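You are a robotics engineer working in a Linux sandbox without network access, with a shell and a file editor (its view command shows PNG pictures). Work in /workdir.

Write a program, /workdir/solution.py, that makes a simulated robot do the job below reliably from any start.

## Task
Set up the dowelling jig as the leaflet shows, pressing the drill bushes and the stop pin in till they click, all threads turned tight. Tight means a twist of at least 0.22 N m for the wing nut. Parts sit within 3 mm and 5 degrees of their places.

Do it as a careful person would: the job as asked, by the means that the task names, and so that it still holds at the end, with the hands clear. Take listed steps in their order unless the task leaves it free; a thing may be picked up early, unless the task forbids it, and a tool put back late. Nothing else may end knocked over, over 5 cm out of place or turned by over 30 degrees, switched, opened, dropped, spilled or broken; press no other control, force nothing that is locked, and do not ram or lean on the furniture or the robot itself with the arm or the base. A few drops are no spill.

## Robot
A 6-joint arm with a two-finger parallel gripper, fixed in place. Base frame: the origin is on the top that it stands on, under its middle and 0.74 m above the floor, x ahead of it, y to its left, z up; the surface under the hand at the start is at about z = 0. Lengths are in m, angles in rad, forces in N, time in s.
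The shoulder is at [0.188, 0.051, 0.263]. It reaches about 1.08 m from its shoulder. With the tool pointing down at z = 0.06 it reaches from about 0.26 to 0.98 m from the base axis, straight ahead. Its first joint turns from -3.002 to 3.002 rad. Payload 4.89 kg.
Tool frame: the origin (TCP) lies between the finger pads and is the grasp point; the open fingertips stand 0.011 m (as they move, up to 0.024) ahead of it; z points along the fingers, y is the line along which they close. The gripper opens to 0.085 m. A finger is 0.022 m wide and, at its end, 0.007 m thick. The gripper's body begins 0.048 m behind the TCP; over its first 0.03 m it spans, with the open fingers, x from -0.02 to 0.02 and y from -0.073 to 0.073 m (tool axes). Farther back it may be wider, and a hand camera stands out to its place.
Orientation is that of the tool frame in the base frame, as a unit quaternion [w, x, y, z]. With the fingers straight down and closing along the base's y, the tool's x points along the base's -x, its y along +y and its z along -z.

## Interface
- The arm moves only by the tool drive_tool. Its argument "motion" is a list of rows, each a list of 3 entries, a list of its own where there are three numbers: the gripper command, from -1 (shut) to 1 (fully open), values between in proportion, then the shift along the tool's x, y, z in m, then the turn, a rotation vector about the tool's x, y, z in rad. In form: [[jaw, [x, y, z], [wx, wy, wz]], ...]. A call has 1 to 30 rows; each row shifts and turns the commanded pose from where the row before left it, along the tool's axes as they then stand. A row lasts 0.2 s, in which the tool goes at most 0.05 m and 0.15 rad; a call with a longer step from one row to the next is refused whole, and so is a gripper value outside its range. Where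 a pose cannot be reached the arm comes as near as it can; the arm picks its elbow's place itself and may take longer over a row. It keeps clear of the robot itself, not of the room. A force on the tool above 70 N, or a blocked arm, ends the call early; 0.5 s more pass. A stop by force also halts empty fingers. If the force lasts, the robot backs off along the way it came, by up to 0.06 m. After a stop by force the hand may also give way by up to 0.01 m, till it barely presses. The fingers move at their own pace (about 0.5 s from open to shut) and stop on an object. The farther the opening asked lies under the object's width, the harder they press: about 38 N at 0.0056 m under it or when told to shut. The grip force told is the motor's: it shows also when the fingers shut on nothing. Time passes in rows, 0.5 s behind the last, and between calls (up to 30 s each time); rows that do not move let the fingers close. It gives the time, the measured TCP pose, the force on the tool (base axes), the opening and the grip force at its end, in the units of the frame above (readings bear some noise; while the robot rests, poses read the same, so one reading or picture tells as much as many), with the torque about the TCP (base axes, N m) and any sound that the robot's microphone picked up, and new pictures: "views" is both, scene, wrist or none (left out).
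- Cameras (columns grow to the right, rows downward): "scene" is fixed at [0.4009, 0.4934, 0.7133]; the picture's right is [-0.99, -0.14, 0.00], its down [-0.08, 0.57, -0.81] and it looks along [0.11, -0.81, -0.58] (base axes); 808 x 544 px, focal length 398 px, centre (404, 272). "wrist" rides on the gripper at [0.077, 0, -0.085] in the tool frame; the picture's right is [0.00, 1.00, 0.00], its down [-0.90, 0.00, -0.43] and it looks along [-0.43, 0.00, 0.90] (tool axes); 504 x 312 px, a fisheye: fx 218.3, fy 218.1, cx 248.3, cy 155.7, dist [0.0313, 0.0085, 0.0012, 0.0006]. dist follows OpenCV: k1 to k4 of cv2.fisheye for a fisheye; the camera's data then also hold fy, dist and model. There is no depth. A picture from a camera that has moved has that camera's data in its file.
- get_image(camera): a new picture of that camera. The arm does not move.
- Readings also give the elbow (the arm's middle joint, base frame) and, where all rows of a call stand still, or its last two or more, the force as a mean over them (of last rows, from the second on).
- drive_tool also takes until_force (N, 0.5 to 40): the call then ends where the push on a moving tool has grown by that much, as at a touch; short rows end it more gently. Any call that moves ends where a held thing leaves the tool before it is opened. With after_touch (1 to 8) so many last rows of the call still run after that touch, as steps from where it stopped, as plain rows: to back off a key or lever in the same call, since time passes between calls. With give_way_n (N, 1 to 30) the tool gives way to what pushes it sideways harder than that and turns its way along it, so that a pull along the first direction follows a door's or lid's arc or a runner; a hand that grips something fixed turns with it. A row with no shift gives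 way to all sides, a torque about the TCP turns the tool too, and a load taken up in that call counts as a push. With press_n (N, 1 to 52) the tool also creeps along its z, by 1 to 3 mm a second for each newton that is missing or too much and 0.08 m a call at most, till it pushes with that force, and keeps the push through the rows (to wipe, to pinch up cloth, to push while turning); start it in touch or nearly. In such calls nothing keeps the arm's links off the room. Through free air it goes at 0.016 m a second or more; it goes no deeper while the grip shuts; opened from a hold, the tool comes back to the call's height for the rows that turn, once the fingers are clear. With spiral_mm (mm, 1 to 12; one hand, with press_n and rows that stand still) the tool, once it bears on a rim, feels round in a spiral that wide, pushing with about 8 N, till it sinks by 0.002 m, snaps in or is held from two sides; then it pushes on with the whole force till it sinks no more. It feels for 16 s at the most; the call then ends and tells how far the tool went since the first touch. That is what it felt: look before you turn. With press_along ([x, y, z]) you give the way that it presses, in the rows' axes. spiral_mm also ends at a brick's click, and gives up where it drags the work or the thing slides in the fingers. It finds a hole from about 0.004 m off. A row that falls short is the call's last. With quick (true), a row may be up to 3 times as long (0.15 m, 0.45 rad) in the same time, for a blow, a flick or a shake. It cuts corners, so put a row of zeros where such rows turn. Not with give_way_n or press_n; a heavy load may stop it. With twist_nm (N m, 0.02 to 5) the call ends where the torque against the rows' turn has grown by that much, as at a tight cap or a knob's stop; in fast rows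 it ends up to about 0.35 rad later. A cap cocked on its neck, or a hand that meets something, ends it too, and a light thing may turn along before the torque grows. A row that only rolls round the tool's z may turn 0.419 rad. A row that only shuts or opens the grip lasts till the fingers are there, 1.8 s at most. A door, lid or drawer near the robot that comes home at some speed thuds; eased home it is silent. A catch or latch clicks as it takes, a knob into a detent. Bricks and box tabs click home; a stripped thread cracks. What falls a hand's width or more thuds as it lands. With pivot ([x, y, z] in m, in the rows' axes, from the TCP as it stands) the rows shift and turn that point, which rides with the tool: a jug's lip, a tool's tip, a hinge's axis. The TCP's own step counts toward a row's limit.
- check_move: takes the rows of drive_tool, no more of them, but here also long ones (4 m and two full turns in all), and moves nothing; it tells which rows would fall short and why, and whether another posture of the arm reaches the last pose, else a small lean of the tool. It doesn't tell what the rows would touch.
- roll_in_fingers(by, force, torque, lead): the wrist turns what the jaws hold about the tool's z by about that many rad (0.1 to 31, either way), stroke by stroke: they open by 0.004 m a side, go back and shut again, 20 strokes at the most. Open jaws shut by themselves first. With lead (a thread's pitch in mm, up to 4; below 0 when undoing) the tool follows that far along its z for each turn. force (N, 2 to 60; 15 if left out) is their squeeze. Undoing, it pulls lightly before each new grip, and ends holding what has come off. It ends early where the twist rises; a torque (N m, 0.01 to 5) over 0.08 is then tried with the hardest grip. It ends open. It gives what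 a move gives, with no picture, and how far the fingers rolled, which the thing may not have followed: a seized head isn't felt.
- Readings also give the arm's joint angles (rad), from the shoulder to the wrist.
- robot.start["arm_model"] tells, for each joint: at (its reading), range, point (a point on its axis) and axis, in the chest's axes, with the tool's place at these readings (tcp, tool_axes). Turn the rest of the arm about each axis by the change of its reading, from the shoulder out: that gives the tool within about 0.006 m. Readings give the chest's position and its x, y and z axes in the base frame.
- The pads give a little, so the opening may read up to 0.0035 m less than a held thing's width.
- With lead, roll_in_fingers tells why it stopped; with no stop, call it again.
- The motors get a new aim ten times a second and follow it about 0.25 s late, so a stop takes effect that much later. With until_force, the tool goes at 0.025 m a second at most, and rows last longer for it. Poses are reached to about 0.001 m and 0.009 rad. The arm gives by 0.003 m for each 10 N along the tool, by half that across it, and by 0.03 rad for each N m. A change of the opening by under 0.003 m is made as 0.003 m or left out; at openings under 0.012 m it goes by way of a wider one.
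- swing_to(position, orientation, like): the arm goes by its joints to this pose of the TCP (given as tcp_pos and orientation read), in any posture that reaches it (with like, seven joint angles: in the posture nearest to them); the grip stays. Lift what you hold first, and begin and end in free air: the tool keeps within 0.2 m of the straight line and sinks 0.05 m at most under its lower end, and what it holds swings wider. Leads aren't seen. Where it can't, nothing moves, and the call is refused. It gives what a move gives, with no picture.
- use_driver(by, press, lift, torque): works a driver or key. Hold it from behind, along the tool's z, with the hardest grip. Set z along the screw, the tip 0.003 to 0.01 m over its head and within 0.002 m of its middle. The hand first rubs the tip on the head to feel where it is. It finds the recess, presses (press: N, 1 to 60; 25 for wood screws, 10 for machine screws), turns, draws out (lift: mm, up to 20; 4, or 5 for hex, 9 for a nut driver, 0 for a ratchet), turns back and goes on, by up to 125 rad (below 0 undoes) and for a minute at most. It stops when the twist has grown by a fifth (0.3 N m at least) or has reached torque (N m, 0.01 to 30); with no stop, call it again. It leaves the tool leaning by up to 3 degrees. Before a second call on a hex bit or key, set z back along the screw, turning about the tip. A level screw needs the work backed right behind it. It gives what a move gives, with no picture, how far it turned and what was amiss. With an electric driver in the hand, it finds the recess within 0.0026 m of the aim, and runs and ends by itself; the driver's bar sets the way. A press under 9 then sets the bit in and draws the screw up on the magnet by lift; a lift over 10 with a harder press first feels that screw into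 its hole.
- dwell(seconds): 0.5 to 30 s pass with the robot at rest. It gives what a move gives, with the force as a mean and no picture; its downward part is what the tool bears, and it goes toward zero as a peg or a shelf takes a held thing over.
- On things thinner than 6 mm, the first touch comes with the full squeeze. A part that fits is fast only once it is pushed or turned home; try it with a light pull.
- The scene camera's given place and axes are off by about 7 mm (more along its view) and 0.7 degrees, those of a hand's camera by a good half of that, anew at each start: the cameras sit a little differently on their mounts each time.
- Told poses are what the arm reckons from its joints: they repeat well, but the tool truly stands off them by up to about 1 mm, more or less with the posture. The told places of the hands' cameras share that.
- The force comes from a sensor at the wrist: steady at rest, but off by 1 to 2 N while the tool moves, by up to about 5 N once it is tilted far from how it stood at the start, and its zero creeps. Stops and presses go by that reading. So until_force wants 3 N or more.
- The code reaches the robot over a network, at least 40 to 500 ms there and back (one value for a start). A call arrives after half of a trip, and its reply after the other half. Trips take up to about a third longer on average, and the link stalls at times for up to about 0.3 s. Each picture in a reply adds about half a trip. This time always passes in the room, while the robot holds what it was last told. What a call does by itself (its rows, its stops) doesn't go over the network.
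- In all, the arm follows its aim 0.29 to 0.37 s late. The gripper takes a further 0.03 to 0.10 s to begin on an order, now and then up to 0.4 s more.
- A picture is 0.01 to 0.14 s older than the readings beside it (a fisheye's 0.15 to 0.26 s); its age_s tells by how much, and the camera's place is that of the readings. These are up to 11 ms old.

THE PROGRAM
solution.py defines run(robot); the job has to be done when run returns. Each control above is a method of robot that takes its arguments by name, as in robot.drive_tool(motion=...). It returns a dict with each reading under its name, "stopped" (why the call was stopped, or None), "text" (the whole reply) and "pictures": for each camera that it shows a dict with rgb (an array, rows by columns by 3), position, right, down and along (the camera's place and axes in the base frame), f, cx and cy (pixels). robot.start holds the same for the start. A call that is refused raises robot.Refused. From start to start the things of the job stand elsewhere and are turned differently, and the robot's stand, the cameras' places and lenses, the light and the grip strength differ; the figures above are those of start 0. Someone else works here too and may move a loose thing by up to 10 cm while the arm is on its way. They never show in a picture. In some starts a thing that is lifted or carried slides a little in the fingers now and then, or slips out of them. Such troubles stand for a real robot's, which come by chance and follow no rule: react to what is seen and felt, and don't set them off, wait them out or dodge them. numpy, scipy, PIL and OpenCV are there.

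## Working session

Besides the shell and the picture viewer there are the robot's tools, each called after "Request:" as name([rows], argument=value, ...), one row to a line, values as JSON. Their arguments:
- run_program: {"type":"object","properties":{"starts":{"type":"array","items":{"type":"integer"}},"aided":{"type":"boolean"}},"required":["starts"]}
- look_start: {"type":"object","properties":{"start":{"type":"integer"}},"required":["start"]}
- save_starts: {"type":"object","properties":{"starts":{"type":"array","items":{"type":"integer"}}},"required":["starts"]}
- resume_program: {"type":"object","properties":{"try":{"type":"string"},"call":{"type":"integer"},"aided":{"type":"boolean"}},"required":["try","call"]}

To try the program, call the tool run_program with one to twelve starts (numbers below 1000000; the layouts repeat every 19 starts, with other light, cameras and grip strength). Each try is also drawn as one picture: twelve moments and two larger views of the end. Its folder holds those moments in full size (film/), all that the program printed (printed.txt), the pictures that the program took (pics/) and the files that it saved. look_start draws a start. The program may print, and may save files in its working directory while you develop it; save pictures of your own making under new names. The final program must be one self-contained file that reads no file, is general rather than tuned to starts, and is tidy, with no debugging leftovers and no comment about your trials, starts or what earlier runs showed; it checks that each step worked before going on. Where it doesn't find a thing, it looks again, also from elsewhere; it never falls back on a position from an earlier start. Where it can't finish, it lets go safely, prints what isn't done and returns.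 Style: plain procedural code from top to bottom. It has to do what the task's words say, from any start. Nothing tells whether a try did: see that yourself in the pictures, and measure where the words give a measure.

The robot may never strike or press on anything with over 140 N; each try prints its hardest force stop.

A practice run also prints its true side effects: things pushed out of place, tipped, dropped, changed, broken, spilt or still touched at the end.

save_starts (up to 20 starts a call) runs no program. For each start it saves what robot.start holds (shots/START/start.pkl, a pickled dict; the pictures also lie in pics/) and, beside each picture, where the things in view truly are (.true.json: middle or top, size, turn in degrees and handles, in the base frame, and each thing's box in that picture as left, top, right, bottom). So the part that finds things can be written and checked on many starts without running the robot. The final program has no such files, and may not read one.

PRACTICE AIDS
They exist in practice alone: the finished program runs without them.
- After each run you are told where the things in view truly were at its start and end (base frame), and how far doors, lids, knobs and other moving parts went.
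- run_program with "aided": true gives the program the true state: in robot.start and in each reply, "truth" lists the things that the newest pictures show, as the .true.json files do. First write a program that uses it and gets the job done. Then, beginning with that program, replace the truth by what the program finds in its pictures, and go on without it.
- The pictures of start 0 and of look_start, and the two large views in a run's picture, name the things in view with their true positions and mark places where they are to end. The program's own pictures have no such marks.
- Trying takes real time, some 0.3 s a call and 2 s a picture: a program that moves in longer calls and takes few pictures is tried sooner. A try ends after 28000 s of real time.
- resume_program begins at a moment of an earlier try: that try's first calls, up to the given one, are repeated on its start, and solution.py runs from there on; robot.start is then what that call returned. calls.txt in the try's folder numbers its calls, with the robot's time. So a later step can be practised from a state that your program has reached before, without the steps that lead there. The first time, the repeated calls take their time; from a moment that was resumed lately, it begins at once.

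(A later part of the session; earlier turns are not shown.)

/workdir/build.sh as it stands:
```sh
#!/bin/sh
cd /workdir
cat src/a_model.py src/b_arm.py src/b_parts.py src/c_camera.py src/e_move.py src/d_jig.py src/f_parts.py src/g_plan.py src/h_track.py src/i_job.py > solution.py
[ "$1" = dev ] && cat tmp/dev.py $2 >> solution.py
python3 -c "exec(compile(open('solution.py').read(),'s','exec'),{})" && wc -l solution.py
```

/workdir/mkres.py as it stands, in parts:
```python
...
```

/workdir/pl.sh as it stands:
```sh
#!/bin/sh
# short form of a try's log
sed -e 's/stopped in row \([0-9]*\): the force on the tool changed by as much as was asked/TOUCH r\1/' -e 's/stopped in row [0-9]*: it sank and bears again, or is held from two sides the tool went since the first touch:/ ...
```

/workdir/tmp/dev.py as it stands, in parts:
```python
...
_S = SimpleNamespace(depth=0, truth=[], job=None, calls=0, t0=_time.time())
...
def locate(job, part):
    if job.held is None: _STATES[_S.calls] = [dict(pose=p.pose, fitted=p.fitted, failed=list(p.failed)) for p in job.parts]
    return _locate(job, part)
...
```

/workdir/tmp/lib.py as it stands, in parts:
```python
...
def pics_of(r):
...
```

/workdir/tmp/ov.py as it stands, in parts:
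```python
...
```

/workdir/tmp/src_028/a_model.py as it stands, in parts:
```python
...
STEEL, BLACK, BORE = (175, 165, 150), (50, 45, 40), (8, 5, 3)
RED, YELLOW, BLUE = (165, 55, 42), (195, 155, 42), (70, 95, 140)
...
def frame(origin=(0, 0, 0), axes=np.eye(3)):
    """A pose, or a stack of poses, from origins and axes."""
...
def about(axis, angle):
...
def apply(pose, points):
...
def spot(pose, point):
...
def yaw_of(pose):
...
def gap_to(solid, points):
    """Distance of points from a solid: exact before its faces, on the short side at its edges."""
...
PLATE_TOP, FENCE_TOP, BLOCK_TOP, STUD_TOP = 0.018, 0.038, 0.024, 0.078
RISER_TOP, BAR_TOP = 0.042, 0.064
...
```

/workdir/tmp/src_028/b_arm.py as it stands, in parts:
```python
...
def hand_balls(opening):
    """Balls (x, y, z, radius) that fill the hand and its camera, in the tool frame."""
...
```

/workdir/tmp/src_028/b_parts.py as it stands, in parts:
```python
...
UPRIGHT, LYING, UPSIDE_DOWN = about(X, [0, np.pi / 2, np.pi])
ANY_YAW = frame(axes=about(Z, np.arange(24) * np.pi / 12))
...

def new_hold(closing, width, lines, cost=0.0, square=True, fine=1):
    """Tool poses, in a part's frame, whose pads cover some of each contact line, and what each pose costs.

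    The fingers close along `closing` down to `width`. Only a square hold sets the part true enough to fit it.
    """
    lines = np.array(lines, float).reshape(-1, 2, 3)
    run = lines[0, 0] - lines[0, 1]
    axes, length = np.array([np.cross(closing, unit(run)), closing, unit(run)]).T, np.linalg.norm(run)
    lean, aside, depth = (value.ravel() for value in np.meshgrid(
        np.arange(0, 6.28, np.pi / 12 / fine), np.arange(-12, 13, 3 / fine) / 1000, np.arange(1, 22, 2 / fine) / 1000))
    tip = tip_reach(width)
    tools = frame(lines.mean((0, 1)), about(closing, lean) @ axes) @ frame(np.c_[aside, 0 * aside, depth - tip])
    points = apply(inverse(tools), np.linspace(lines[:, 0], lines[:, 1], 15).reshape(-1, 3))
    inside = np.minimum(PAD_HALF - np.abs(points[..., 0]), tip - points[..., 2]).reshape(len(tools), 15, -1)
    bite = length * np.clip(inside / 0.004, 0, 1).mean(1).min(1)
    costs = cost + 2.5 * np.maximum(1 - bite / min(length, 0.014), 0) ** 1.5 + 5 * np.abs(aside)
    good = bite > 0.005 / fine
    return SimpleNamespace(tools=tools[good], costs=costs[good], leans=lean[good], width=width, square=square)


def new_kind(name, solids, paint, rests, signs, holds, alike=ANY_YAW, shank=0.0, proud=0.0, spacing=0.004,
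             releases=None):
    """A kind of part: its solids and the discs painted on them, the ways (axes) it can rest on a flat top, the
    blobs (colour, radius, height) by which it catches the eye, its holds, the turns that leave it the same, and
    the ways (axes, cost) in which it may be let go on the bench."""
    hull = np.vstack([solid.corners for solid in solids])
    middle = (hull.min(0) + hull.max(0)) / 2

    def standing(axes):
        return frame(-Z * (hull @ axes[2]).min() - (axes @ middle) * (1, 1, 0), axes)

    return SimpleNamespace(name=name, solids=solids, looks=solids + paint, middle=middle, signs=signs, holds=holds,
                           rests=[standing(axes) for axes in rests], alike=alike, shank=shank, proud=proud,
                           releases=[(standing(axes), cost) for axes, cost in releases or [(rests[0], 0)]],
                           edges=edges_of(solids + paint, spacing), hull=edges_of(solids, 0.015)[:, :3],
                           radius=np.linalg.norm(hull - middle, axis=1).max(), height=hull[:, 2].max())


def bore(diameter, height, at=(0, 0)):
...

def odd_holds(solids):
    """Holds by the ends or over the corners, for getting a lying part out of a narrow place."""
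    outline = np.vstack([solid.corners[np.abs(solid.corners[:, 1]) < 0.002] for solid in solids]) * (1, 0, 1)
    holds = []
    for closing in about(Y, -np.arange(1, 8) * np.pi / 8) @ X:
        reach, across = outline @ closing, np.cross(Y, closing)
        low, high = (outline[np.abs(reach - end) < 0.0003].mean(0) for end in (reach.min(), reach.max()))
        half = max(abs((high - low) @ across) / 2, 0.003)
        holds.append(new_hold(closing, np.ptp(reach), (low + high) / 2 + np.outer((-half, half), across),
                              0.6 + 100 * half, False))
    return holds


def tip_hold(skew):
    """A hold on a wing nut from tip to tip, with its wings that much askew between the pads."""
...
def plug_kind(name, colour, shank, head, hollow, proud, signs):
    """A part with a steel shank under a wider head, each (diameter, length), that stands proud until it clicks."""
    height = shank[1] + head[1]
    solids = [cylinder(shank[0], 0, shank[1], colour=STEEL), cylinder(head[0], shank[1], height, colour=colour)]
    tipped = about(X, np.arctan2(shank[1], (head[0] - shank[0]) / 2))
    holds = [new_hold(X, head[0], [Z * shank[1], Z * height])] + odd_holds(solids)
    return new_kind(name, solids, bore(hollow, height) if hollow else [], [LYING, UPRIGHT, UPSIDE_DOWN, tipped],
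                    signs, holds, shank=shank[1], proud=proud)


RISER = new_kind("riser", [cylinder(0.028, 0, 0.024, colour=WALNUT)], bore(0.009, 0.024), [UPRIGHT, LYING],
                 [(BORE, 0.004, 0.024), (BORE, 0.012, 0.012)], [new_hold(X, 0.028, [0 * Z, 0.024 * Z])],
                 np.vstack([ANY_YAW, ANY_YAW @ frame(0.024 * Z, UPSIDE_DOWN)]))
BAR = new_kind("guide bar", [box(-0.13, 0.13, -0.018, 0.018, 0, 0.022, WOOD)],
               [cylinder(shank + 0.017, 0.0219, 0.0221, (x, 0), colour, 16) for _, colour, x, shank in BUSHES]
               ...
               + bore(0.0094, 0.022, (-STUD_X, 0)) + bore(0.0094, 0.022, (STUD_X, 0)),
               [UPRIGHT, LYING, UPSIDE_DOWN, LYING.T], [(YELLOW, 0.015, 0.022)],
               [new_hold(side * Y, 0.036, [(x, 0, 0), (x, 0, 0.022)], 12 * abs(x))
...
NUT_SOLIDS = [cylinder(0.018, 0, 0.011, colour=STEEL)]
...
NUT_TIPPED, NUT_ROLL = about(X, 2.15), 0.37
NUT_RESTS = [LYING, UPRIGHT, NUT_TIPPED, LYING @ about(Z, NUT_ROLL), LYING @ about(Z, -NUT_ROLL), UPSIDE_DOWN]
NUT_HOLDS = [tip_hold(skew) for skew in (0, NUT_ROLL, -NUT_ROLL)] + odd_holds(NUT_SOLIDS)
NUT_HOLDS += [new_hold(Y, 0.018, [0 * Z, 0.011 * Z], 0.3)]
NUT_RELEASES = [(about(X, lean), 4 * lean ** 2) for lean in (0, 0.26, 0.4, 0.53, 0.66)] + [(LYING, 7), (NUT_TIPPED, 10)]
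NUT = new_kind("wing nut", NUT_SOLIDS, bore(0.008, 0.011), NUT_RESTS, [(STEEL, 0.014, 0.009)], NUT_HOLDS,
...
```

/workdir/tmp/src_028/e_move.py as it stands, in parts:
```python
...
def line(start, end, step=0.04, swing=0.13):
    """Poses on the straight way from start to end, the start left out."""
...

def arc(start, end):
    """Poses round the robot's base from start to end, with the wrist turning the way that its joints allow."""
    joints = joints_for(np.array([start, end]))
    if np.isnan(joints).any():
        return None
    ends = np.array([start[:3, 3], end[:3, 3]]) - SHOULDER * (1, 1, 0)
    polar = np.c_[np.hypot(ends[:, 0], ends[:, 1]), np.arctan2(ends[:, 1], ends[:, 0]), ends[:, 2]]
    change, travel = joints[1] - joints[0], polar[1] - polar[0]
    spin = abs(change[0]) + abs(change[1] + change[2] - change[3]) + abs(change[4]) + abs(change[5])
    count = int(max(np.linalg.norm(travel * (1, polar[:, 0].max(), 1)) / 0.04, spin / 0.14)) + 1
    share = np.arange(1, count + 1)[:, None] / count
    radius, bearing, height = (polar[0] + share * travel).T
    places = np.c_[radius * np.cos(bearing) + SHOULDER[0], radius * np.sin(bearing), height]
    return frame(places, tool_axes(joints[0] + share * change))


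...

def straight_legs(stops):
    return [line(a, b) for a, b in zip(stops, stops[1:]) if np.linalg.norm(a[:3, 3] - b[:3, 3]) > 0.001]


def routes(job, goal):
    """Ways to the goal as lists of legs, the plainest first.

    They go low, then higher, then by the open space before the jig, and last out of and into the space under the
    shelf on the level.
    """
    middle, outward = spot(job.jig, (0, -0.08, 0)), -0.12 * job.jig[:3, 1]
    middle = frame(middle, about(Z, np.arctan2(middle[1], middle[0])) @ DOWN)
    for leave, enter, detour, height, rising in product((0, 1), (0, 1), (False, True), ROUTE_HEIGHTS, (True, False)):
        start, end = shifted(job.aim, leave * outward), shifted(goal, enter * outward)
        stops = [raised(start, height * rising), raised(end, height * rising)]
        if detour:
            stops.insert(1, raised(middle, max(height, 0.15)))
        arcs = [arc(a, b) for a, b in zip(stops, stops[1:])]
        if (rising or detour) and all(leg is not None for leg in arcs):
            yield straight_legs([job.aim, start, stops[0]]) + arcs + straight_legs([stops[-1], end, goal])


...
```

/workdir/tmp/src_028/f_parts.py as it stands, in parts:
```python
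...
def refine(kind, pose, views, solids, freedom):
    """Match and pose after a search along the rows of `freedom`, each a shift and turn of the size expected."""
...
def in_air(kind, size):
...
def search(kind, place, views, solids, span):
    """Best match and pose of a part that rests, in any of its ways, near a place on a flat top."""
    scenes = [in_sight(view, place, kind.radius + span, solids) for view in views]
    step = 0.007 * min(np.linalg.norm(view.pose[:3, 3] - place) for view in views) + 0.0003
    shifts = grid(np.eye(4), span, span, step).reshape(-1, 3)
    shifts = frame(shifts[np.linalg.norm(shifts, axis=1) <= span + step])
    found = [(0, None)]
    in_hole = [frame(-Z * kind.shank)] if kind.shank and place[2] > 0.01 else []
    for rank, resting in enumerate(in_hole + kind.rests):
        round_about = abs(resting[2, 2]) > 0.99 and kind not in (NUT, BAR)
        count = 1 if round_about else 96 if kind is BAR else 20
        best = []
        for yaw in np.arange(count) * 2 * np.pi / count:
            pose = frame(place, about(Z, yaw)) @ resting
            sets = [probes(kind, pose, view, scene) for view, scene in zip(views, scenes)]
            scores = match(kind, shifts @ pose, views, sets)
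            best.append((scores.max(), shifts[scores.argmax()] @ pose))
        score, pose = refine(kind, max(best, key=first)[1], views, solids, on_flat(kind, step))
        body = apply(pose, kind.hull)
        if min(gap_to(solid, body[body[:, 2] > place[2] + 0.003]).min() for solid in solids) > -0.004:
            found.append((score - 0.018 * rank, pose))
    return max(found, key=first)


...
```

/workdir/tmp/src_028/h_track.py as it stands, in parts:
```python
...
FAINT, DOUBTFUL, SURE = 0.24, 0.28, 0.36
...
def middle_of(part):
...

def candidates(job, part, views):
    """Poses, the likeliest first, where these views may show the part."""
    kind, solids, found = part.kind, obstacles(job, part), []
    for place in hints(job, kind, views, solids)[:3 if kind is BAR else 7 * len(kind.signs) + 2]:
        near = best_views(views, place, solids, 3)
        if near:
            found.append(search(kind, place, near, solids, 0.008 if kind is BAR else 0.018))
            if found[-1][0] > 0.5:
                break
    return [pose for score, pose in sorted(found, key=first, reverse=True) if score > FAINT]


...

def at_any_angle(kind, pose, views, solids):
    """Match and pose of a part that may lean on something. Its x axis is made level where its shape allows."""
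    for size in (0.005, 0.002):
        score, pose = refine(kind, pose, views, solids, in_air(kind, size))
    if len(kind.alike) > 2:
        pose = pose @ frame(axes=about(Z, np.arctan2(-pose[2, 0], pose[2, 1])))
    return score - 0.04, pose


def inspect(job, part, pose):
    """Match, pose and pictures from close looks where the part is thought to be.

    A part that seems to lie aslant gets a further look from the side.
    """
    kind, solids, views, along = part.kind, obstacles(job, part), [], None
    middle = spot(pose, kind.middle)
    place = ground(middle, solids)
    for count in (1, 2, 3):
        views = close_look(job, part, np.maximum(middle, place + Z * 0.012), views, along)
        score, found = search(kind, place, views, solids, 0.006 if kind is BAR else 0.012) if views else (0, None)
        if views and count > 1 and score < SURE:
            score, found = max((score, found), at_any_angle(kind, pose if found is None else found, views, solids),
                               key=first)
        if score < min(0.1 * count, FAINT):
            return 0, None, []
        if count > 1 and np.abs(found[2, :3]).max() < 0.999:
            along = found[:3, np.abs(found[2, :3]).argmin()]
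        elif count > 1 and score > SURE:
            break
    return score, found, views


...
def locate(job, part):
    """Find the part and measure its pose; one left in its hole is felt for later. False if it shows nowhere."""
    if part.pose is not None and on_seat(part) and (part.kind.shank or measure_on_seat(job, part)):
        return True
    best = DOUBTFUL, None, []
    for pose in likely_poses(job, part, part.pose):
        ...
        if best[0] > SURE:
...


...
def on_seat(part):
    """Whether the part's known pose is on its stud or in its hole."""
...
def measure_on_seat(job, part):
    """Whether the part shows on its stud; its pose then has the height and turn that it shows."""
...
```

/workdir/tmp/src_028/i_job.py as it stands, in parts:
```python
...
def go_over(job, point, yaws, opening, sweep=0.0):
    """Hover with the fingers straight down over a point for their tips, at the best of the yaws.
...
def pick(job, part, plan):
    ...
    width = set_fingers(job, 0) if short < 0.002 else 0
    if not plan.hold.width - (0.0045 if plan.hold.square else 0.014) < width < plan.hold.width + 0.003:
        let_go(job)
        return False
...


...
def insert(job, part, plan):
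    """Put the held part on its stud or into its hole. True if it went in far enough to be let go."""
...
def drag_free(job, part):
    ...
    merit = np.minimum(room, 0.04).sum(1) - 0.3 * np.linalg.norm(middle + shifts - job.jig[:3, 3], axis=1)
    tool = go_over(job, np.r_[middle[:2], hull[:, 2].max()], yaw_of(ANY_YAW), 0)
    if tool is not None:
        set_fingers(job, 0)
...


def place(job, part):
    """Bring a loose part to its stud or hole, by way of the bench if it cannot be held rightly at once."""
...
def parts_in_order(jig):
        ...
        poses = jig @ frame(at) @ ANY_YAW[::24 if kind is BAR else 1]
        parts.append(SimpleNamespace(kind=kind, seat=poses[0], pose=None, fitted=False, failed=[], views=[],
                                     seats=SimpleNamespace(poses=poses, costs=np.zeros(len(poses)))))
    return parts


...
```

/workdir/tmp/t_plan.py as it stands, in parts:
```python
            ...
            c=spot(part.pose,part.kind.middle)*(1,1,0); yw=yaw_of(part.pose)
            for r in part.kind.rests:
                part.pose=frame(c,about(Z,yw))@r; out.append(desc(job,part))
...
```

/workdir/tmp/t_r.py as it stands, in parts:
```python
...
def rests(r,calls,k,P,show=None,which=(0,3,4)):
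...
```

View /workdir/tmp/a.png

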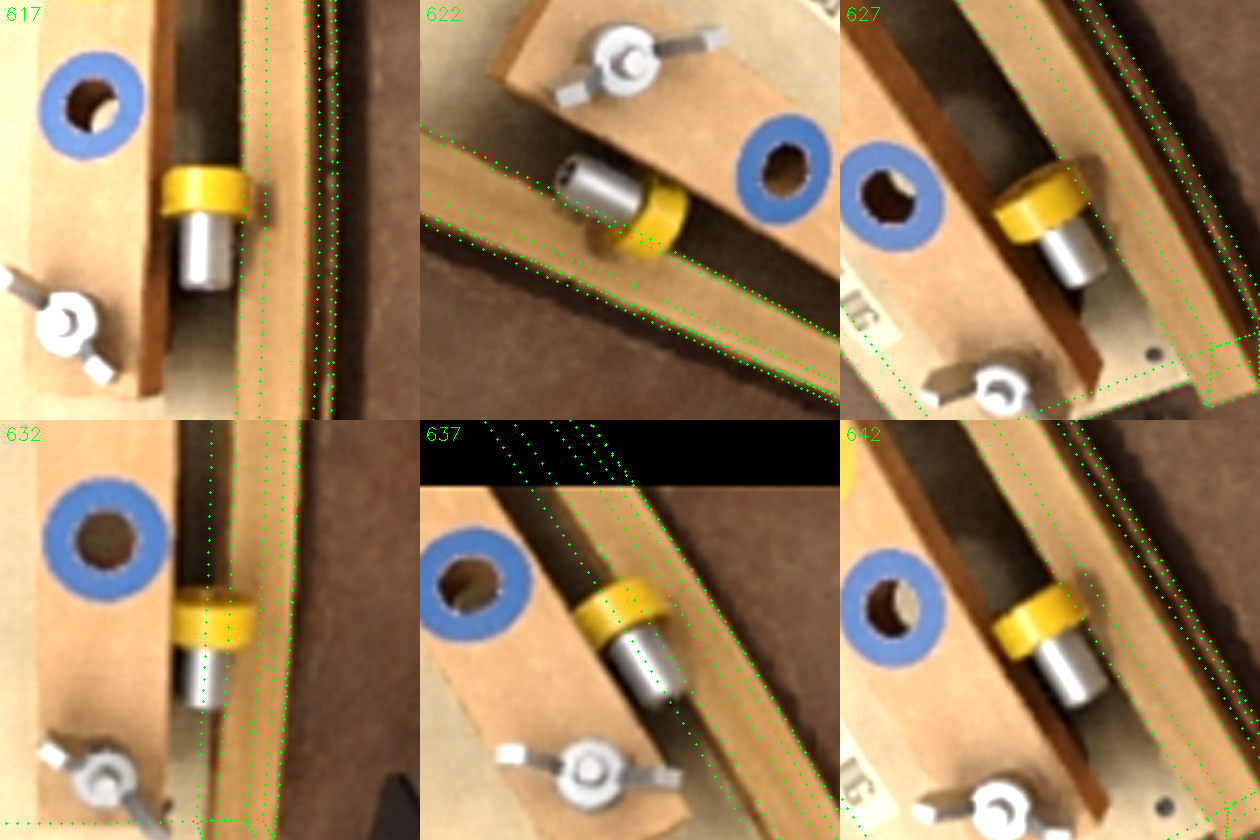

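```bash
cd /workdir && python3 - <<'E'
def sub(f,a,b,n=1):
    s=open('src/'+f).read(); assert s.count(a)==n,(f,a,s.count(a)); open('src/'+f,'w').write(s.replace(a,b))
# rests with doubts
sub('b_parts.py','''    """A kind of part: its solids and the discs painted on them, the ways (axes) it can rest on a flat top, the
    blobs (colour, radius, height) by which it catches the eye, its holds, the turns that leave it the same, and
    the ways (axes, cost) in which it may be let go on the bench."""''','''    """A kind of part: its solids and the discs painted on them, the ways (axes, doubt) it can rest on a flat top,
    the blobs (colour, radius, height) by which it catches the eye, its holds, the turns that leave it the same,
    and the ways (axes, cost) in which it may be let go on the bench."""''')
sub('b_parts.py','''                           rests=[standing(axes) for axes in rests], alike=alike, shank=shank, proud=proud,
                           releases=[(standing(axes), cost) for axes, cost in releases or [(rests[0], 0)]],
''','''                           rests=[(standing(axes), doubt) for axes, doubt in rests], alike=alike, shank=shank,
                           releases=[(standing(axes), cost) for axes, cost in releases or rests[:1]], proud=proud,
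''')
sub('b_parts.py','''    return new_kind(name, solids, bore(hollow, height) if hollow else [], [LYING, UPRIGHT, UPSIDE_DOWN, tipped],
                    signs, holds, shank=shank[1], proud=proud)
''','''    rests = [(LYING, 0), (UPRIGHT, 0.02), (UPSIDE_DOWN, 0.03), (tipped, 0.05)]
    return new_kind(name, solids, bore(hollow, height) if hollow else [], rests, signs, holds, shank=shank[1],
                    proud=proud)
''')
sub('b_parts.py','''bore(0.009, 0.024), [UPRIGHT, LYING],
                 [(BORE, 0.004, 0.024), (BORE, 0.012, 0.012)], [new_hold(X, 0.028, [0 * Z, 0.024 * Z])],
''','''bore(0.009, 0.024),
                 [(UPRIGHT, 0), (LYING, 0.02)], [(BORE, 0.004, 0.024), (BORE, 0.012, 0.012)],
                 [new_hold(X, 0.028, [0 * Z, 0.024 * Z])],
''')
sub('b_parts.py','[UPRIGHT, LYING, UPSIDE_DOWN, LYING.T], [(YELLOW','[(UPRIGHT, 0), (LYING, 0.02), (UPSIDE_DOWN, 0.04), (LYING.T, 0.04)], [(YELLOW')
sub('b_parts.py','''NUT_RESTS = [LYING, UPRIGHT, NUT_TIPPED, LYING @ about(Z, NUT_ROLL), LYING @ about(Z, -NUT_ROLL), UPSIDE_DOWN]
NUT_HOLDS = [tip_hold(skew) for skew in (0, NUT_ROLL, -NUT_ROLL)] + odd_holds(NUT_SOLIDS)
NUT_HOLDS += [new_hold(Y, 0.018, [0 * Z, 0.011 * Z], 0.3)]
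''','''NUT_RESTS = [(LYING @ about(Z, roll), 0) for roll in (0, NUT_ROLL, -NUT_ROLL)]
NUT_RESTS += [(UPRIGHT, 0.02), (NUT_TIPPED, 0.035), (UPSIDE_DOWN, 0.09)]
NUT_HOLDS = [tip_hold(skew) for skew in (0, NUT_ROLL, -NUT_ROLL)]
NUT_HOLDS += [new_hold(Y, 0.018, [0 * Z, 0.011 * Z], 0.3), odd_hold(NUT_SOLIDS, Z), wing_hold(NUT_SOLIDS[0])]
''')
sub('b_parts.py','''def odd_holds(solids):
    """Holds by the ends or over the corners, for getting a lying part out of a narrow place."""
    outline = np.vstack([solid.corners[np.abs(solid.corners[:, 1]) < 0.002] for solid in solids]) * (1, 0, 1)
    holds = []
    for closing in about(Y, -np.arange(1, 8) * np.pi / 8) @ X:
        reach, across = outline @ closing, np.cross(Y, closing)
        low, high = (outline[np.abs(reach - end) < 0.0003].mean(0) for end in (reach.min(), reach.max()))
        half = max(abs((high - low) @ across) / 2, 0.003)
        holds.append(new_hold(closing, np.ptp(reach), (low + high) / 2 + np.outer((-half, half), across),
                              0.6 + 100 * half, False))
    return holds
''','''def odd_hold(solids, closing):
    """A hold by the ends or over the corners, for getting a lying part out of a narrow place."""
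    outline = np.vstack([solid.corners[np.abs(solid.corners[:, 1]) < 0.002] for solid in solids]) * (1, 0, 1)
    reach, across = outline @ closing, np.cross(Y, closing)
    low, high = (outline[np.abs(reach - end) < 0.0003].mean(0) for end in (reach.min(), reach.max()))
    half = max(abs((high - low) @ across) / 2, 0.003)
    return new_hold(closing, np.ptp(reach), (low + high) / 2 + np.outer((-half, half), across), 0.6 + 100 * half, False)


def wing_hold(boss):
    """A hold on one wing of a nut by its edges, for getting the nut out of a narrow place."""
    along = about(Y, 0.69) @ Z
    closing = np.cross(Y, along)
    return new_hold(closing, 0.0113, 0.0033 * closing + np.outer((0.019, 0.029), along), 1.0, False, 2, [boss])
''')
sub('b_parts.py','''    holds = [new_hold(X, head[0], [Z * shank[1], Z * height])] + odd_holds(solids)
''','''    holds = [new_hold(X, head[0], [Z * shank[1], Z * height])]
    holds += [odd_hold(solids, closing) for closing in about(Y, -np.arange(1, 8) * np.pi / 8) @ X]
''')
sub('b_parts.py','def new_hold(closing, width, lines, cost=0.0, square=True, fine=1):','def new_hold(closing, width, lines, cost=0.0, square=True, fine=1, clear_of=()):')
sub('b_parts.py','''    good = bite > 0.005 / fine
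''','''    good, balls = bite > 0.005 / fine, hand_balls(width)
    for solid in clear_of:
        good &= (gap_to(solid, apply(tools, balls[:, :3])) - balls[:, 3]).min(1) > 0.001
''')
sub('f_parts.py','''    in_hole = [frame(-Z * kind.shank)] if kind.shank and place[2] > 0.01 else []
    for rank, resting in enumerate(in_hole + kind.rests):
''','''    in_hole = [(frame(-Z * kind.shank), 0)] if kind.shank and place[2] > 0.01 else []
    for resting, doubt in in_hole + kind.rests:
''')
sub('f_parts.py','score - 0.018 * rank, pose','score - doubt, pose')
# lodged search
sub('h_track.py','''def at_any_angle(kind, pose, views, solids):
    """Match and pose of a part that may lean on something. Its x axis is made level where its shape allows."""
    for size in (0.005, 0.002):
        score, pose = refine(kind, pose, views, solids, in_air(kind, size))
    if len(kind.alike) > 2:
        pose = pose @ frame(axes=about(Z, np.arctan2(-pose[2, 0], pose[2, 1])))
    return score - 0.04, pose


''','')
sub('h_track.py','''def candidates(job, part, views):''','''def at_any_angle(kind, pose, views, solids):
    """Match and pose of a part that may lean on something. Its x axis is made level where its shape allows."""
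    for size in (0.005, 0.002):
        score, pose = refine(kind, pose, views, solids, in_air(kind, size))
    if min(gap_to(solid, spot(pose, kind.middle)) for solid in solids) < -0.005:
        return 0, None
    if len(kind.alike) > 2:
        pose = pose @ frame(axes=about(Z, np.arctan2(-pose[2, 0], pose[2, 1])))
    return score - 0.04, pose


def sighting(part, place, views, solids, span):
    """Best match and pose of the part near a place. Once handled, it may have lodged at any height in the jig."""
    found = search(part.kind, place, views, solids, span)
    if found[0] < SURE and part.in_hand is not None and place[2] > 0.01:
        _, pose = max((search(part.kind, np.r_[place[:2], height], views, solids, span)
                       for height in np.linspace(PLATE_TOP, BAR_TOP, 7)), key=first)
        if pose is not None:
            found = max(found, at_any_angle(part.kind, pose, views, solids), key=first)
    return found


def candidates(job, part, views):''')
sub('h_track.py','found.append(search(kind, place, near, solids,','found.append(sighting(part, place, near, solids,')
sub('h_track.py','score, found = search(kind, place, views, solids, 0.006','score, found = sighting(part, place, views, solids, 0.006')
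sub('i_job.py','''pose=None, fitted=False, failed=[], views=[],
                                     seats=''','''pose=None, in_hand=None, fitted=False, failed=[],
                                     views=[], seats=''')
# seat check
sub('h_track.py','''    if part.pose is not None and on_seat(part) and (part.kind.shank or measure_on_seat(job, part)):
        return True
''','''    if part.pose is not None and part.in_hand is not None:
        near_seat = np.linalg.norm((middle_of(part) - part.seat[:3, 3])[:2]) < 0.02
        if on_seat(part) if part.kind.shank else near_seat and measure_on_seat(job, part):
            return True
''')
# slow carry
sub('e_move.py','def arc(start, end):','def arc(start, end, step):')
sub('e_move.py','polar[:, 0].max(), 1)) / 0.04, spin','polar[:, 0].max(), 1)) / step, spin')
sub('e_move.py','''def straight_legs(stops):
    return [line(a, b) for''','''def straight_legs(stops, step):
    return [line(a, b, step) for''')
sub('e_move.py','''    shelf on the level.
    """
''','''    shelf on the level. A load is carried gently.
    """
    step = 0.012 if job.held else 0.04
''')
sub('e_move.py','arcs = [arc(a, b) for','arcs = [arc(a, b, step) for')
sub('e_move.py','yield straight_legs([job.aim, start, stops[0]]) + arcs + straight_legs([stops[-1], end, goal])','yield straight_legs([job.aim, start, stops[0]], step) + arcs + straight_legs([stops[-1], end, goal], step)')
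# pick width, drag
sub('i_job.py','''    if not plan.hold.width - (0.0045 if plan.hold.square else 0.014) < width < plan.hold.width + 0.003:
''','''    least = plan.hold.width - 0.0045 if plan.hold.square else 0.55 * plan.hold.width
    if not least < width < plan.hold.width + 0.003:
''')
sub('i_job.py','''    tool = go_over(job, np.r_[middle[:2], hull[:, 2].max()], yaw_of(ANY_YAW), 0)
''','''    tool = go_over(job, hull[hull[:, 2] > hull[:, 2].max() - 0.001].mean(0), yaw_of(ANY_YAW), 0)
''')
E
sed -i 's/for r in part.kind.rests:/for r,_ in part.kind.rests:/' tmp/t_plan.py
sed -i "s/dict(pose=p.pose, fitted=p.fitted, failed=list(p.failed))/dict(pose=p.pose, fitted=p.fitted, failed=list(p.failed), in_hand=p.in_hand)/" tmp/dev.py
./build.sh dev && for l in "9 3" "5 11" "13 18" "0 1 2"; do python3 tmp/t_plan.py nut $l & done; wait; nproc
```

```text
1730 solution.py
5 win 30/60 s7 a1.0|win STAGE(46->23) h5 23/67 s7 a3.2 TIGHT4|win STAGE(51->23) h5 18/73 s7 a4.9|win 0/0 s7 a8.3|win STAGE(30->90) 3/120 s7 a0.6|win STAGE(42->123) 15/165 s7 a0.4 TIGHT4|
  |win 38/53 s7 a1.1|win STAGE(46->23) h5 23/67 s7 a3.2|win STAGE(46->23) h5 23/67 s7 a3.2|win 0/0 s7 a3.3|win STAGE(45->38) 41/83 s8 a0.3|win NONE|
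   25
13 win 30/60 s7 a1.4|win STAGE(46->23) h5 23/67 s7 a3.2|win STAGE(47->38) h5 17/84 s7 a6.3|win 0/0 s7 a7.3|win STAGE(60->30) 33/90 s7 a0.2|win STAGE(4->123) 53/127 s7 a1.1|
  |win 30/60 s7 a1.4|win STAGE(46->23) h5 23/67 s7 a3.2|win STAGE(46->23) h5 23/67 s7 a3.2|win 0/0 s7 a5.3|win STAGE(60->38) 26/97 s7 a0.4|win NONE|
   29
9 win 38/53 s7 a1.1|win STAGE(46->23) h5 23/67 s7 a3.2|win STAGE(46->23) h5 23/67 s7 a3.2|win 0/0 s7 a7.3|win STAGE(60->30) 33/90 s7 a0.2|win STAGE(4->123) 53/127 s7 a1.1|
  |win STAGE(54->30) h5 8/84 s7 a3.2|win STAGE(46->23) h5 23/67 s7 a3.2|win NONE|win STAGE(42->0) h5 42/42 s7 a5.1|win NONE|win NONE|
   30
0 win STAGE(53->15) 23/68 s7 a1.3|win STAGE(51->23) h5 18/73 s7 a4.9|win STAGE(51->23) h5 18/73 s7 a4.9|win 0/0 s7 a3.3|win STAGE(23->90) 11/112 s7 a0.2|win STAGE(4->123) 53/127 s7 a1.1|
  |win 38/53 s7 a1.1|win STAGE(46->23) h5 23/67 s7 a3.2|win STAGE(46->23) h5 23/67 s7 a3.2|win 0/0 s7 a6.3|win STAGE(60->30) 33/90 s7 a0.2|win STAGE(4->123) 53/127 s7 a1.1|
   31
11 win STAGE(54->30) h5 8/84 s7 a3.2|win STAGE(46->23) h5 23/67 s7 a3.2|win STAGE(15->90) h4 6/90 s11 a2.8|win h3 0/0 s7 a2.5|win NONE|win NONE|
  |win 38/53 s7 a1.1|win STAGE(46->23) h5 23/67 s7 a3.2|win STAGE(46->23) h5 23/67 s7 a3.2|win 15/15 s7 a3.2|win STAGE(60->30) 33/90 s7 a0.2|win NONE|
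   20
3 win 38/53 s7 a1.1|win STAGE(46->23) h5 23/67 s7 a3.2|win STAGE(46->23) h5 23/67 s7 a3.2|win 23/23 s7 a3.5|win STAGE(60->30) 33/90 s7 a0.2|win NONE|
  |win STAGE(60->23) 8/83 s7 a3.0|win STAGE(62->30) h2 0/90 s7 a1.0|win STAGE(62->30) h1 0/90 s7 a1.0|win 0/0 s7 a4.3|win STAGE(23->90) 11/112 s7 a0.2|win NONE|
   21
1 win 45/45 s7 a0.9|win STAGE(45->90) h4 24/90 s11 a2.4|win STAGE(60->30) h5 21/90 s7 a8.2|win 30/30 s7 a3.2|win STAGE(45->23) 56/68 s8 a0.8|win STAGE(4->123) 53/127 s7 a1.1|
  |win STAGE(60->15) 15/75 s7 a3.1|win STAGE(41->38) h5 16/78 s7 a6.8|win STAGE(56->23) h5 16/78 s7 a7.8|win 0/0 s7 a3.3|win STAGE(23->90) 11/112 s7 a0.2|win NONE|
   21
18 win STAGE(45->23) 23/68 s7 a1.3|win STAGE(46->23) h5 23/67 s7 a3.2|win STAGE(51->23) h5 18/73 s7 a4.9|win 0/0 s7 a7.3|win STAGE(15->90) 18/105 s7 a0.2|win NONE|
  |win STAGE(0->90) 0/90 s9 a6.0 TIGHT2|win NONE|win NONE|win h1 0/0 s7 a7.3|win STAGE(4->123) 4/127 s7 a2.0 TIGHT2|win STAGE(49->123) 8/172 s7 a1.4 TIGHT4|
   24
2 win 30/60 s7 a4.7|win STAGE(46->23) h5 23/67 s7 a3.2|win STAGE(46->23) h5 23/67 s7 a3.2|win 0/0 s7 a9.3|win STAGE(38->90) 4/127 s7 a1.1|win NONE|
  |win 38/53 s7 a1.1|win STAGE(46->23) h5 23/67 s7 a3.2|win STAGE(46->23) h5 23/67 s7 a3.2|win 0/0 s7 a7.3|win STAGE(60->30) 33/90 s7 a0.2|win STAGE(4->123) 53/127 s7 a1.1|
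   12
2
```

```bash
cd /workdir && ./pl.sh 028_start1158 170 | grep -n -E "nut" | head -30 | cut -c1-170; python3 - <<'E'
import sys; sys.path.insert(0,'tmp')
from lib import *
print([c for c in pics_of('028_start1158') if 280<c<420])
E
```

```text
12:  83    88s   candidates wing nut 1  
13:  83    88s   candidates wing nut 1  
46: 189   278s  > fit wing nut
47: 199   290s    inspect wing nut 0.60 n2 J[-111.2  103.3    9. ] tilt 90 | err [0.6 0.9 0. ] tt 90 dyaw 0.2
48: 199   290s   plan_grasp wing nut direct False hold 9 tilt 0/90 open 12  
49: 210   309s   pick wing nut True J[-111.6  103.7   69. ] tilt 90 | err [ 0.1  0.5 -0. ] tt 91 dyaw 1.3 sc 0.57
52: 222   324s   set_down wing nut None J[ -90.2 -200.2    9.1] tilt 90 | err [-2.3  0.3  0.1] tt 90 dyaw 0.9 
53: 237   341s    inspect wing nut 0.47 n3 J[ -92.4 -199.7    9. ] tilt 90 | err [-0.1 -0.2 -0. ] tt 90 dyaw 0.6
54: 237   341s   plan_grasp wing nut direct False hold 2 tilt 0/90 open 12  
56: 249   363s   pick wing nut True J[ -92.5 -200.    69.2] tilt 90 | err [-0.   0.1  0.2] tt 90 dyaw -0.5 sc 0.52
59: 259   378s   set_down wing nut None J[ -60.2 -200.3   14.5] tilt 30 | err [-7.3  4.3  3.5] tt 0 dyaw 4.1 
60: 269   388s    inspect wing nut 0.49 n2 J[ -66.8 -196.1   11. ] tilt 0 | err [-0.7  0.1  0. ] tt 0 dyaw -0.5
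61: 269   388s   plan_grasp wing nut direct True hold 0 tilt 0/0 open 12  
62: 280   406s   pick wing nut True J[ -66.5 -196.    70.9] tilt 0 | err [-0.   0.1 -0.1] tt 0 dyaw -0.4 sc 0.51
65: 287   415s   insert wing nut True J[-109.5   24.    82.4] tilt 0 | err [-0.3  0.1  0.4] tt 0 dyaw 0.3 
66: 297   428s   measure_on_seat wing nut True J[-109.7   24.3   82.8] tilt 0 | err [-0.1 -0.1  0.8] tt 0 dyaw 0.6 sc 0.18
68: 349   566s   run_down wing nut True J[-110.   24.   75.] tilt 0 | err [0.2 0.2 0. ] tt 0 dyaw -0.5 
70: 352   572s   bears_on_bar wing nut True J[-110.   24.   75.] tilt 0 | err [0.2 0.2 0. ] tt 0 dyaw -0.5 
77: 368   604s   tighten wing nut True J[-110.   24.   75.] tilt 0 | err [0.2 0.2 0. ] tt 0 dyaw 2.2 
78: 370   607s  fit wing nut True J[-110.   24.   75.] tilt 0 | err [0.2 0.2 0. ] tt 0 dyaw 2.2 
79: 370   607s  > fit wing nut
80: 380   618s    inspect wing nut 0.64 n2 J[-247.8   63.6    9. ] tilt 90 | err [ 0.2 -0.   0. ] tt 90 dyaw 0.6
81: 380   618s   plan_grasp wing nut direct False hold 0 tilt 23/68 open 12  
83: 393   646s   pick wing nut True J[-247.2   63.6   69.3] tilt 90 | err [-0.5  0.   0.3] tt 90 dyaw 0.3 sc 0.66
86: 403   661s   set_down wing nut None J[ -90.3 -199.7   14.1] tilt 23 | err [-3.2 -6.2  3.1] tt 0 dyaw -1.0 
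87: 413   672s    inspect wing nut 0.53 n2 J[ -93.4 -206.4   11. ] tilt 0 | err [-0.1  0.5  0. ] tt 0 dyaw -0.1
88: 413   672s   plan_grasp wing nut direct True hold 0 tilt 0/0 open 12  
89: 425   696s   pick wing nut True J[ -93.2 -206.9   70.5] tilt 0 | err [-0.3 -0.  -0.5] tt 0 dyaw -0.1 sc 0.53
92: 432   703s   insert wing nut True J[109.8  23.5  82.6] tilt 0 | err [ 0.4 -0.   0.6] tt 0 dyaw 0.5 
93: 437   708s   measure_on_seat wing nut True J[110.1  23.2  82.1] tilt 0 | err [0.1 0.3 0.1] tt 0 dyaw 0.0 sc 0.36
[285, 292, 297, 375, 380, 386, 398, 408, 413, 419]
```

```bash
cd /workdir && python3 tmp/ov.py 028_start1158 194,199,204@-111,103,9,80
```

```text
(no output)
```

View /workdir/tmp/a.png

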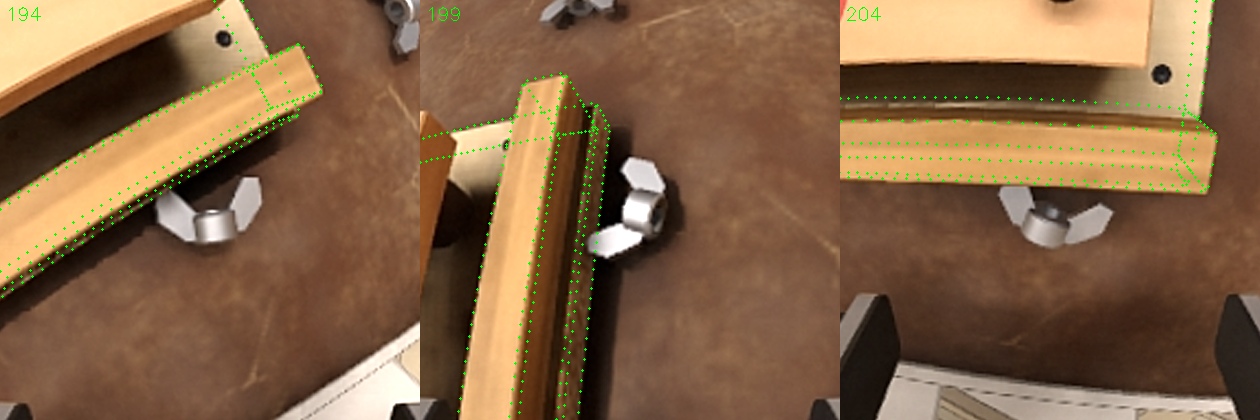

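```bash
cd /workdir && python3 - <<'E'
def sub(f,a,b,n=1):
    s=open('src/'+f).read(); assert s.count(a)==n,(f,a,s.count(a)); open('src/'+f,'w').write(s.replace(a,b))
sub('b_parts.py','''NUT_HOLDS += [new_hold(Y, 0.018, [0 * Z, 0.011 * Z], 0.3), odd_hold(NUT_SOLIDS, Z), wing_hold(NUT_SOLIDS[0])]
''','''NUT_HOLDS += [new_hold(Y, 0.018, [0 * Z, 0.011 * Z], 0.3), wing_hold(NUT_SOLIDS[0])]
NUT_HOLDS += [odd_hold(NUT_SOLIDS, closing) for closing in (Z, about(Y, 0.39) @ X)]
''')
E
cat > tmp/x1.py <<'E'
def _MAIN(job):
    part = [p for p in job.parts if not p.fitted][0]
    if _S.calls in (609, 252): part.in_hand = np.eye(4)
    print(place(job, part))
E
python3 tmp/t_plan.py nut 9 18 & python3 tmp/t_plan.py nut 11 1; wait; grep -n "fit wing nut\|fit guide" runs/028_start1151/log.txt | cut -c1-80; python3 mkres.py 028_start1149@179 028_start1151@180 028_start1156@609 028_start1151@252 028_start1158@189 tmp/x1.py
```

```text
11 win STAGE(54->30) h4 8/84 s7 a3.2|win STAGE(46->23) h4 23/67 s7 a3.2|win STAGE(15->90) h5 6/90 s11 a2.8|win h3 0/0 s7 a2.5|win NONE|win NONE|
  |win 38/53 s7 a1.1|win STAGE(46->23) h4 23/67 s7 a3.2|win STAGE(46->23) h4 23/67 s7 a3.2|win 15/15 s7 a3.2|win STAGE(60->30) 33/90 s7 a0.2|win NONE|
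   9
9 win 38/53 s7 a1.1|win STAGE(46->23) h4 23/67 s7 a3.2|win STAGE(46->23) h4 23/67 s7 a3.2|win 0/0 s7 a7.3|win STAGE(60->30) 33/90 s7 a0.2|win STAGE(4->123) 53/127 s7 a1.1|
  |win STAGE(54->30) h4 8/84 s7 a3.2|win STAGE(46->23) h4 23/67 s7 a3.2|win NONE|win STAGE(42->0) h4 42/42 s7 a5.1|win NONE|win NONE|
   14
1 win 45/45 s7 a0.9|win STAGE(45->90) h5 24/90 s11 a2.4|win STAGE(60->30) h4 21/90 s7 a8.2|win 30/30 s7 a3.2|win STAGE(45->23) 56/68 s8 a0.8|win STAGE(4->123) 53/127 s7 a1.1|
  |win STAGE(60->15) 15/75 s7 a3.1|win STAGE(41->38) h4 16/78 s7 a6.8|win STAGE(56->23) h4 16/78 s7 a7.8|win 0/0 s7 a3.3|win STAGE(23->90) 11/112 s7 a0.2|win NONE|
   11
18 win STAGE(45->23) 23/68 s7 a1.3|win STAGE(46->23) h4 23/67 s7 a3.2|win STAGE(51->23) h4 18/73 s7 a4.9|win 0/0 s7 a7.3|win STAGE(15->90) 18/105 s7 a0.2|win NONE|
  |win STAGE(0->90) h6 0/90 s14 a4.0|win NONE|win NONE|win h1 0/0 s7 a7.3|win STAGE(4->123) 4/127 s7 a2.0 TIGHT2|win STAGE(49->123) 8/172 s7 a1.4 TIGHT4|
   13
33: 150   222s  > fit guide bar
41: 185   272s  fit guide bar True J[ 0.7 24.  52.8] tilt 0 | err [-0.9  1.  -0.
42: 185   272s  > fit wing nut
64: 435   616s  fit wing nut False no pose 
1737 solution.py
028_start1149 254.7 states at [79, 113, 146, 179, 203, 226, 250, 303, 357, 380, 428, 476, 524]
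028_start1151 266.9 states at [79, 115, 150, 185, 219, 255]
028_start1156 1124.6 states at [78, 101, 150, 188, 223, 327, 356, 413, 542, 584, 612, 800]
028_start1151 369.3 states at [79, 115, 150, 185, 219, 255]
028_start1158 277.9 states at [83, 118, 153, 189, 222, 259, 370, 403, 524, 567, 602, 645, 691, 722]
```

```bash
cd /workdir && sed -i 's/(609, 252)/(612, 255)/' tmp/x1.py && python3 mkres.py 028_start1149@179 028_start1151@185 028_start1156@612 028_start1151@255 028_start1158@189 tmp/x1.py
```

```text
1737 solution.py
028_start1149 254.7 states at [79, 113, 146, 179, 203, 226, 250, 303, 357, 380, 428, 476, 524]
028_start1151 272.0 states at [79, 115, 150, 185, 219, 255]
028_start1156 1129.9 states at [78, 101, 150, 188, 223, 327, 356, 413, 542, 584, 612, 800]
028_start1151 373.6 states at [79, 115, 150, 185, 219, 255]
028_start1158 277.9 states at [83, 118, 153, 189, 222, 259, 370, 403, 524, 567, 602, 645, 691, 722]
```

Request:
resume_program(try="028_start1149", call=179, aided=true)

```text
start 1149: the program ran to its end; ended at 357 s after 73 calls; force stops 0; side effects: none; picture: runs/029_start1149/film.png
truly, at the start (base frame, m): jig riser middle [0.941, -0.01, 0.012], turned 134.0 degrees; jig riser middle [0.786, -0.289, 0.012], turned 94.0 degrees; guide bar middle [0.541, 0.033, 0.011], turned 168.0 degrees; red drill bush middle [0.203, -0.12, 0.012], turned -64.0 degrees; yellow drill bush middle [0.25, -0.3, 0.013], turned 91.0 degrees; blue drill bush middle [0.42, -0.25, 0.016], turned 158.0 degrees; stop pin middle [0.428, -0.087, 0.009], turned 60.0 degrees; wing nut middle [0.814, -0.085, 0.009], turned -123.0 degrees; wing nut middle [0.64, -0.283, 0.009], turned -47.0 degrees; jig leaflet middle [0.584, -0.478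, 0.133], turned 173.0 degrees
truly, at the end (base frame, m): jig riser middle [0.711, -0.203, 0.03], turned 116.0 degrees; jig riser middle [0.49, -0.201, 0.03], turned 106.0 degrees; guide bar middle [0.599, -0.202, 0.053], turned -180.0 degrees; red drill bush middle [0.203, -0.12, 0.012], turned -64.0 degrees; yellow drill bush middle [0.25, -0.3, 0.013], turned 91.0 degrees; blue drill bush middle [0.42, -0.25, 0.016], turned 158.0 degrees; stop pin middle [0.428, -0.087, 0.009], turned 60.0 degrees; wing nut middle [0.814, -0.085, 0.009], turned -123.0 degrees; wing nut middle [0.71, -0.202, 0.082], turned -150.0 degrees; jig leaflet middle [0.584, -0.478, 0.133], turned 173.0 degrees
True
real 268 s
```

Request:
resume_program(try="028_start1151", call=185, aided=true)

```text
start 1151: the program ran to its end; ended at 373 s after 72 calls; force stops 0; side effects: none; picture: runs/030_start1151/film.png
truly, at the start (base frame, m): jig riser middle [0.785, -0.136, 0.012], turned -34.0 degrees; jig riser middle [0.849, -0.242, 0.012], turned -24.0 degrees; guide bar middle [0.636, -0.035, 0.011], turned -118.0 degrees; red drill bush middle [0.434, -0.125, 0.012], turned -39.0 degrees; yellow drill bush middle [0.347, -0.133, 0.013], turned -155.0 degrees; blue drill bush middle [0.209, -0.251, 0.016], turned 21.0 degrees; stop pin middle [0.315, -0.367, 0.009], turned -62.0 degrees; wing nut middle [0.578, -0.386, 0.009], turned -82.0 degrees; wing nut middle [0.957, -0.354, 0.009], turned -118.0 degrees; jig leaflet middle [0.547, -0.556, 0.133], turned 174.0 degrees
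truly, at the end (base frame, m): jig riser middle [0.49, -0.302, 0.03], turned -48.0 degrees; guide bar middle [0.6, -0.302, 0.053], turned -180.0 degrees; red drill bush middle [0.434, -0.125, 0.012], turned -39.0 degrees; yellow drill bush middle [0.347, -0.133, 0.013], turned -155.0 degrees; blue drill bush middle [0.209, -0.251, 0.016], turned 21.0 degrees; stop pin middle [0.315, -0.367, 0.009], turned -62.0 degrees; wing nut middle [0.71, -0.302, 0.082], turned -75.0 degrees; wing nut middle [0.957, -0.354, 0.009], turned -118.0 degrees; jig leaflet middle [0.547, -0.556, 0.133], turned 174.0 degrees
True
real 289 s
```

Request:
resume_program(try="028_start1151", call=255, aided=true)

```text
start 1151: the program ran to its end; ended at 508 s after 101 calls; force stops 0; side effects: none; picture: runs/031_start1151/film.png
truly, at the start (base frame, m): jig riser middle [0.785, -0.136, 0.012], turned -34.0 degrees; jig riser middle [0.849, -0.242, 0.012], turned -24.0 degrees; guide bar middle [0.636, -0.035, 0.011], turned -118.0 degrees; red drill bush middle [0.434, -0.125, 0.012], turned -39.0 degrees; yellow drill bush middle [0.347, -0.133, 0.013], turned -155.0 degrees; blue drill bush middle [0.209, -0.251, 0.016], turned 21.0 degrees; stop pin middle [0.315, -0.367, 0.009], turned -62.0 degrees; wing nut middle [0.578, -0.386, 0.009], turned -82.0 degrees; wing nut middle [0.957, -0.354, 0.009], turned -118.0 degrees; jig leaflet middle [0.547, -0.556, 0.133], turned 174.0 degrees
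truly, at the end (base frame, m): jig riser middle [0.49, -0.302, 0.03], turned -48.0 degrees; guide bar middle [0.6, -0.302, 0.053], turned -180.0 degrees; red drill bush middle [0.434, -0.125, 0.012], turned -39.0 degrees; yellow drill bush middle [0.347, -0.133, 0.013], turned -155.0 degrees; blue drill bush middle [0.209, -0.251, 0.016], turned 21.0 degrees; stop pin middle [0.315, -0.367, 0.009], turned -62.0 degrees; wing nut middle [0.71, -0.302, 0.082], turned 105.0 degrees; wing nut middle [0.957, -0.354, 0.009], turned -118.0 degrees; jig leaflet middle [0.547, -0.556, 0.133], turned 174.0 degrees
True
real 204 s
```

Request:
resume_program(try="028_start1156", call=612, aided=true)

```text
start 1156: the program ran to its end; ended at 1360 s after 166 calls; force stops 0; side effects: none; picture: runs/032_start1156/film.png
truly, at the start (base frame, m): jig riser middle [0.686, -0.264, 0.012], turned -54.0 degrees; jig riser middle [0.981, -0.057, 0.012], turned 129.0 degrees; guide bar middle [0.757, 0.079, 0.011], turned -174.0 degrees; red drill bush middle [0.367, 0.054, 0.012], turned -116.0 degrees; yellow drill bush middle [0.383, -0.303, 0.013], turned -37.0 degrees; blue drill bush middle [0.44, 0.042, 0.016], turned -61.0 degrees; stop pin middle [0.414, -0.147, 0.009], turned -77.0 degrees; wing nut middle [1.036, -0.21, 0.009], turned -72.0 degrees; wing nut middle [0.827, -0.068, 0.009], turned 54.0 degrees; jig leaflet middle [0.686, -0.419, 0.133], turned 177.0 degrees
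truly, at the end (base frame, m): jig riser middle [0.71, -0.152, 0.03], turned -19.0 degrees; jig riser middle [0.49, -0.151, 0.03], turned 96.0 degrees; guide bar middle [0.6, -0.152, 0.053], turned 180.0 degrees; red drill bush middle [0.648, -0.152, 0.06], turned 120.0 degrees; blue drill bush middle [0.44, 0.042, 0.016], turned -61.0 degrees; stop pin middle [0.414, -0.147, 0.009], turned -77.0 degrees; wing nut middle [0.71, -0.152, 0.075], turned -55.0 degrees; wing nut middle [0.49, -0.152, 0.075], turned 50.0 degrees; jig leaflet middle [0.686, -0.419, 0.133], turned 177.0 degrees
False
real 1024 s
```

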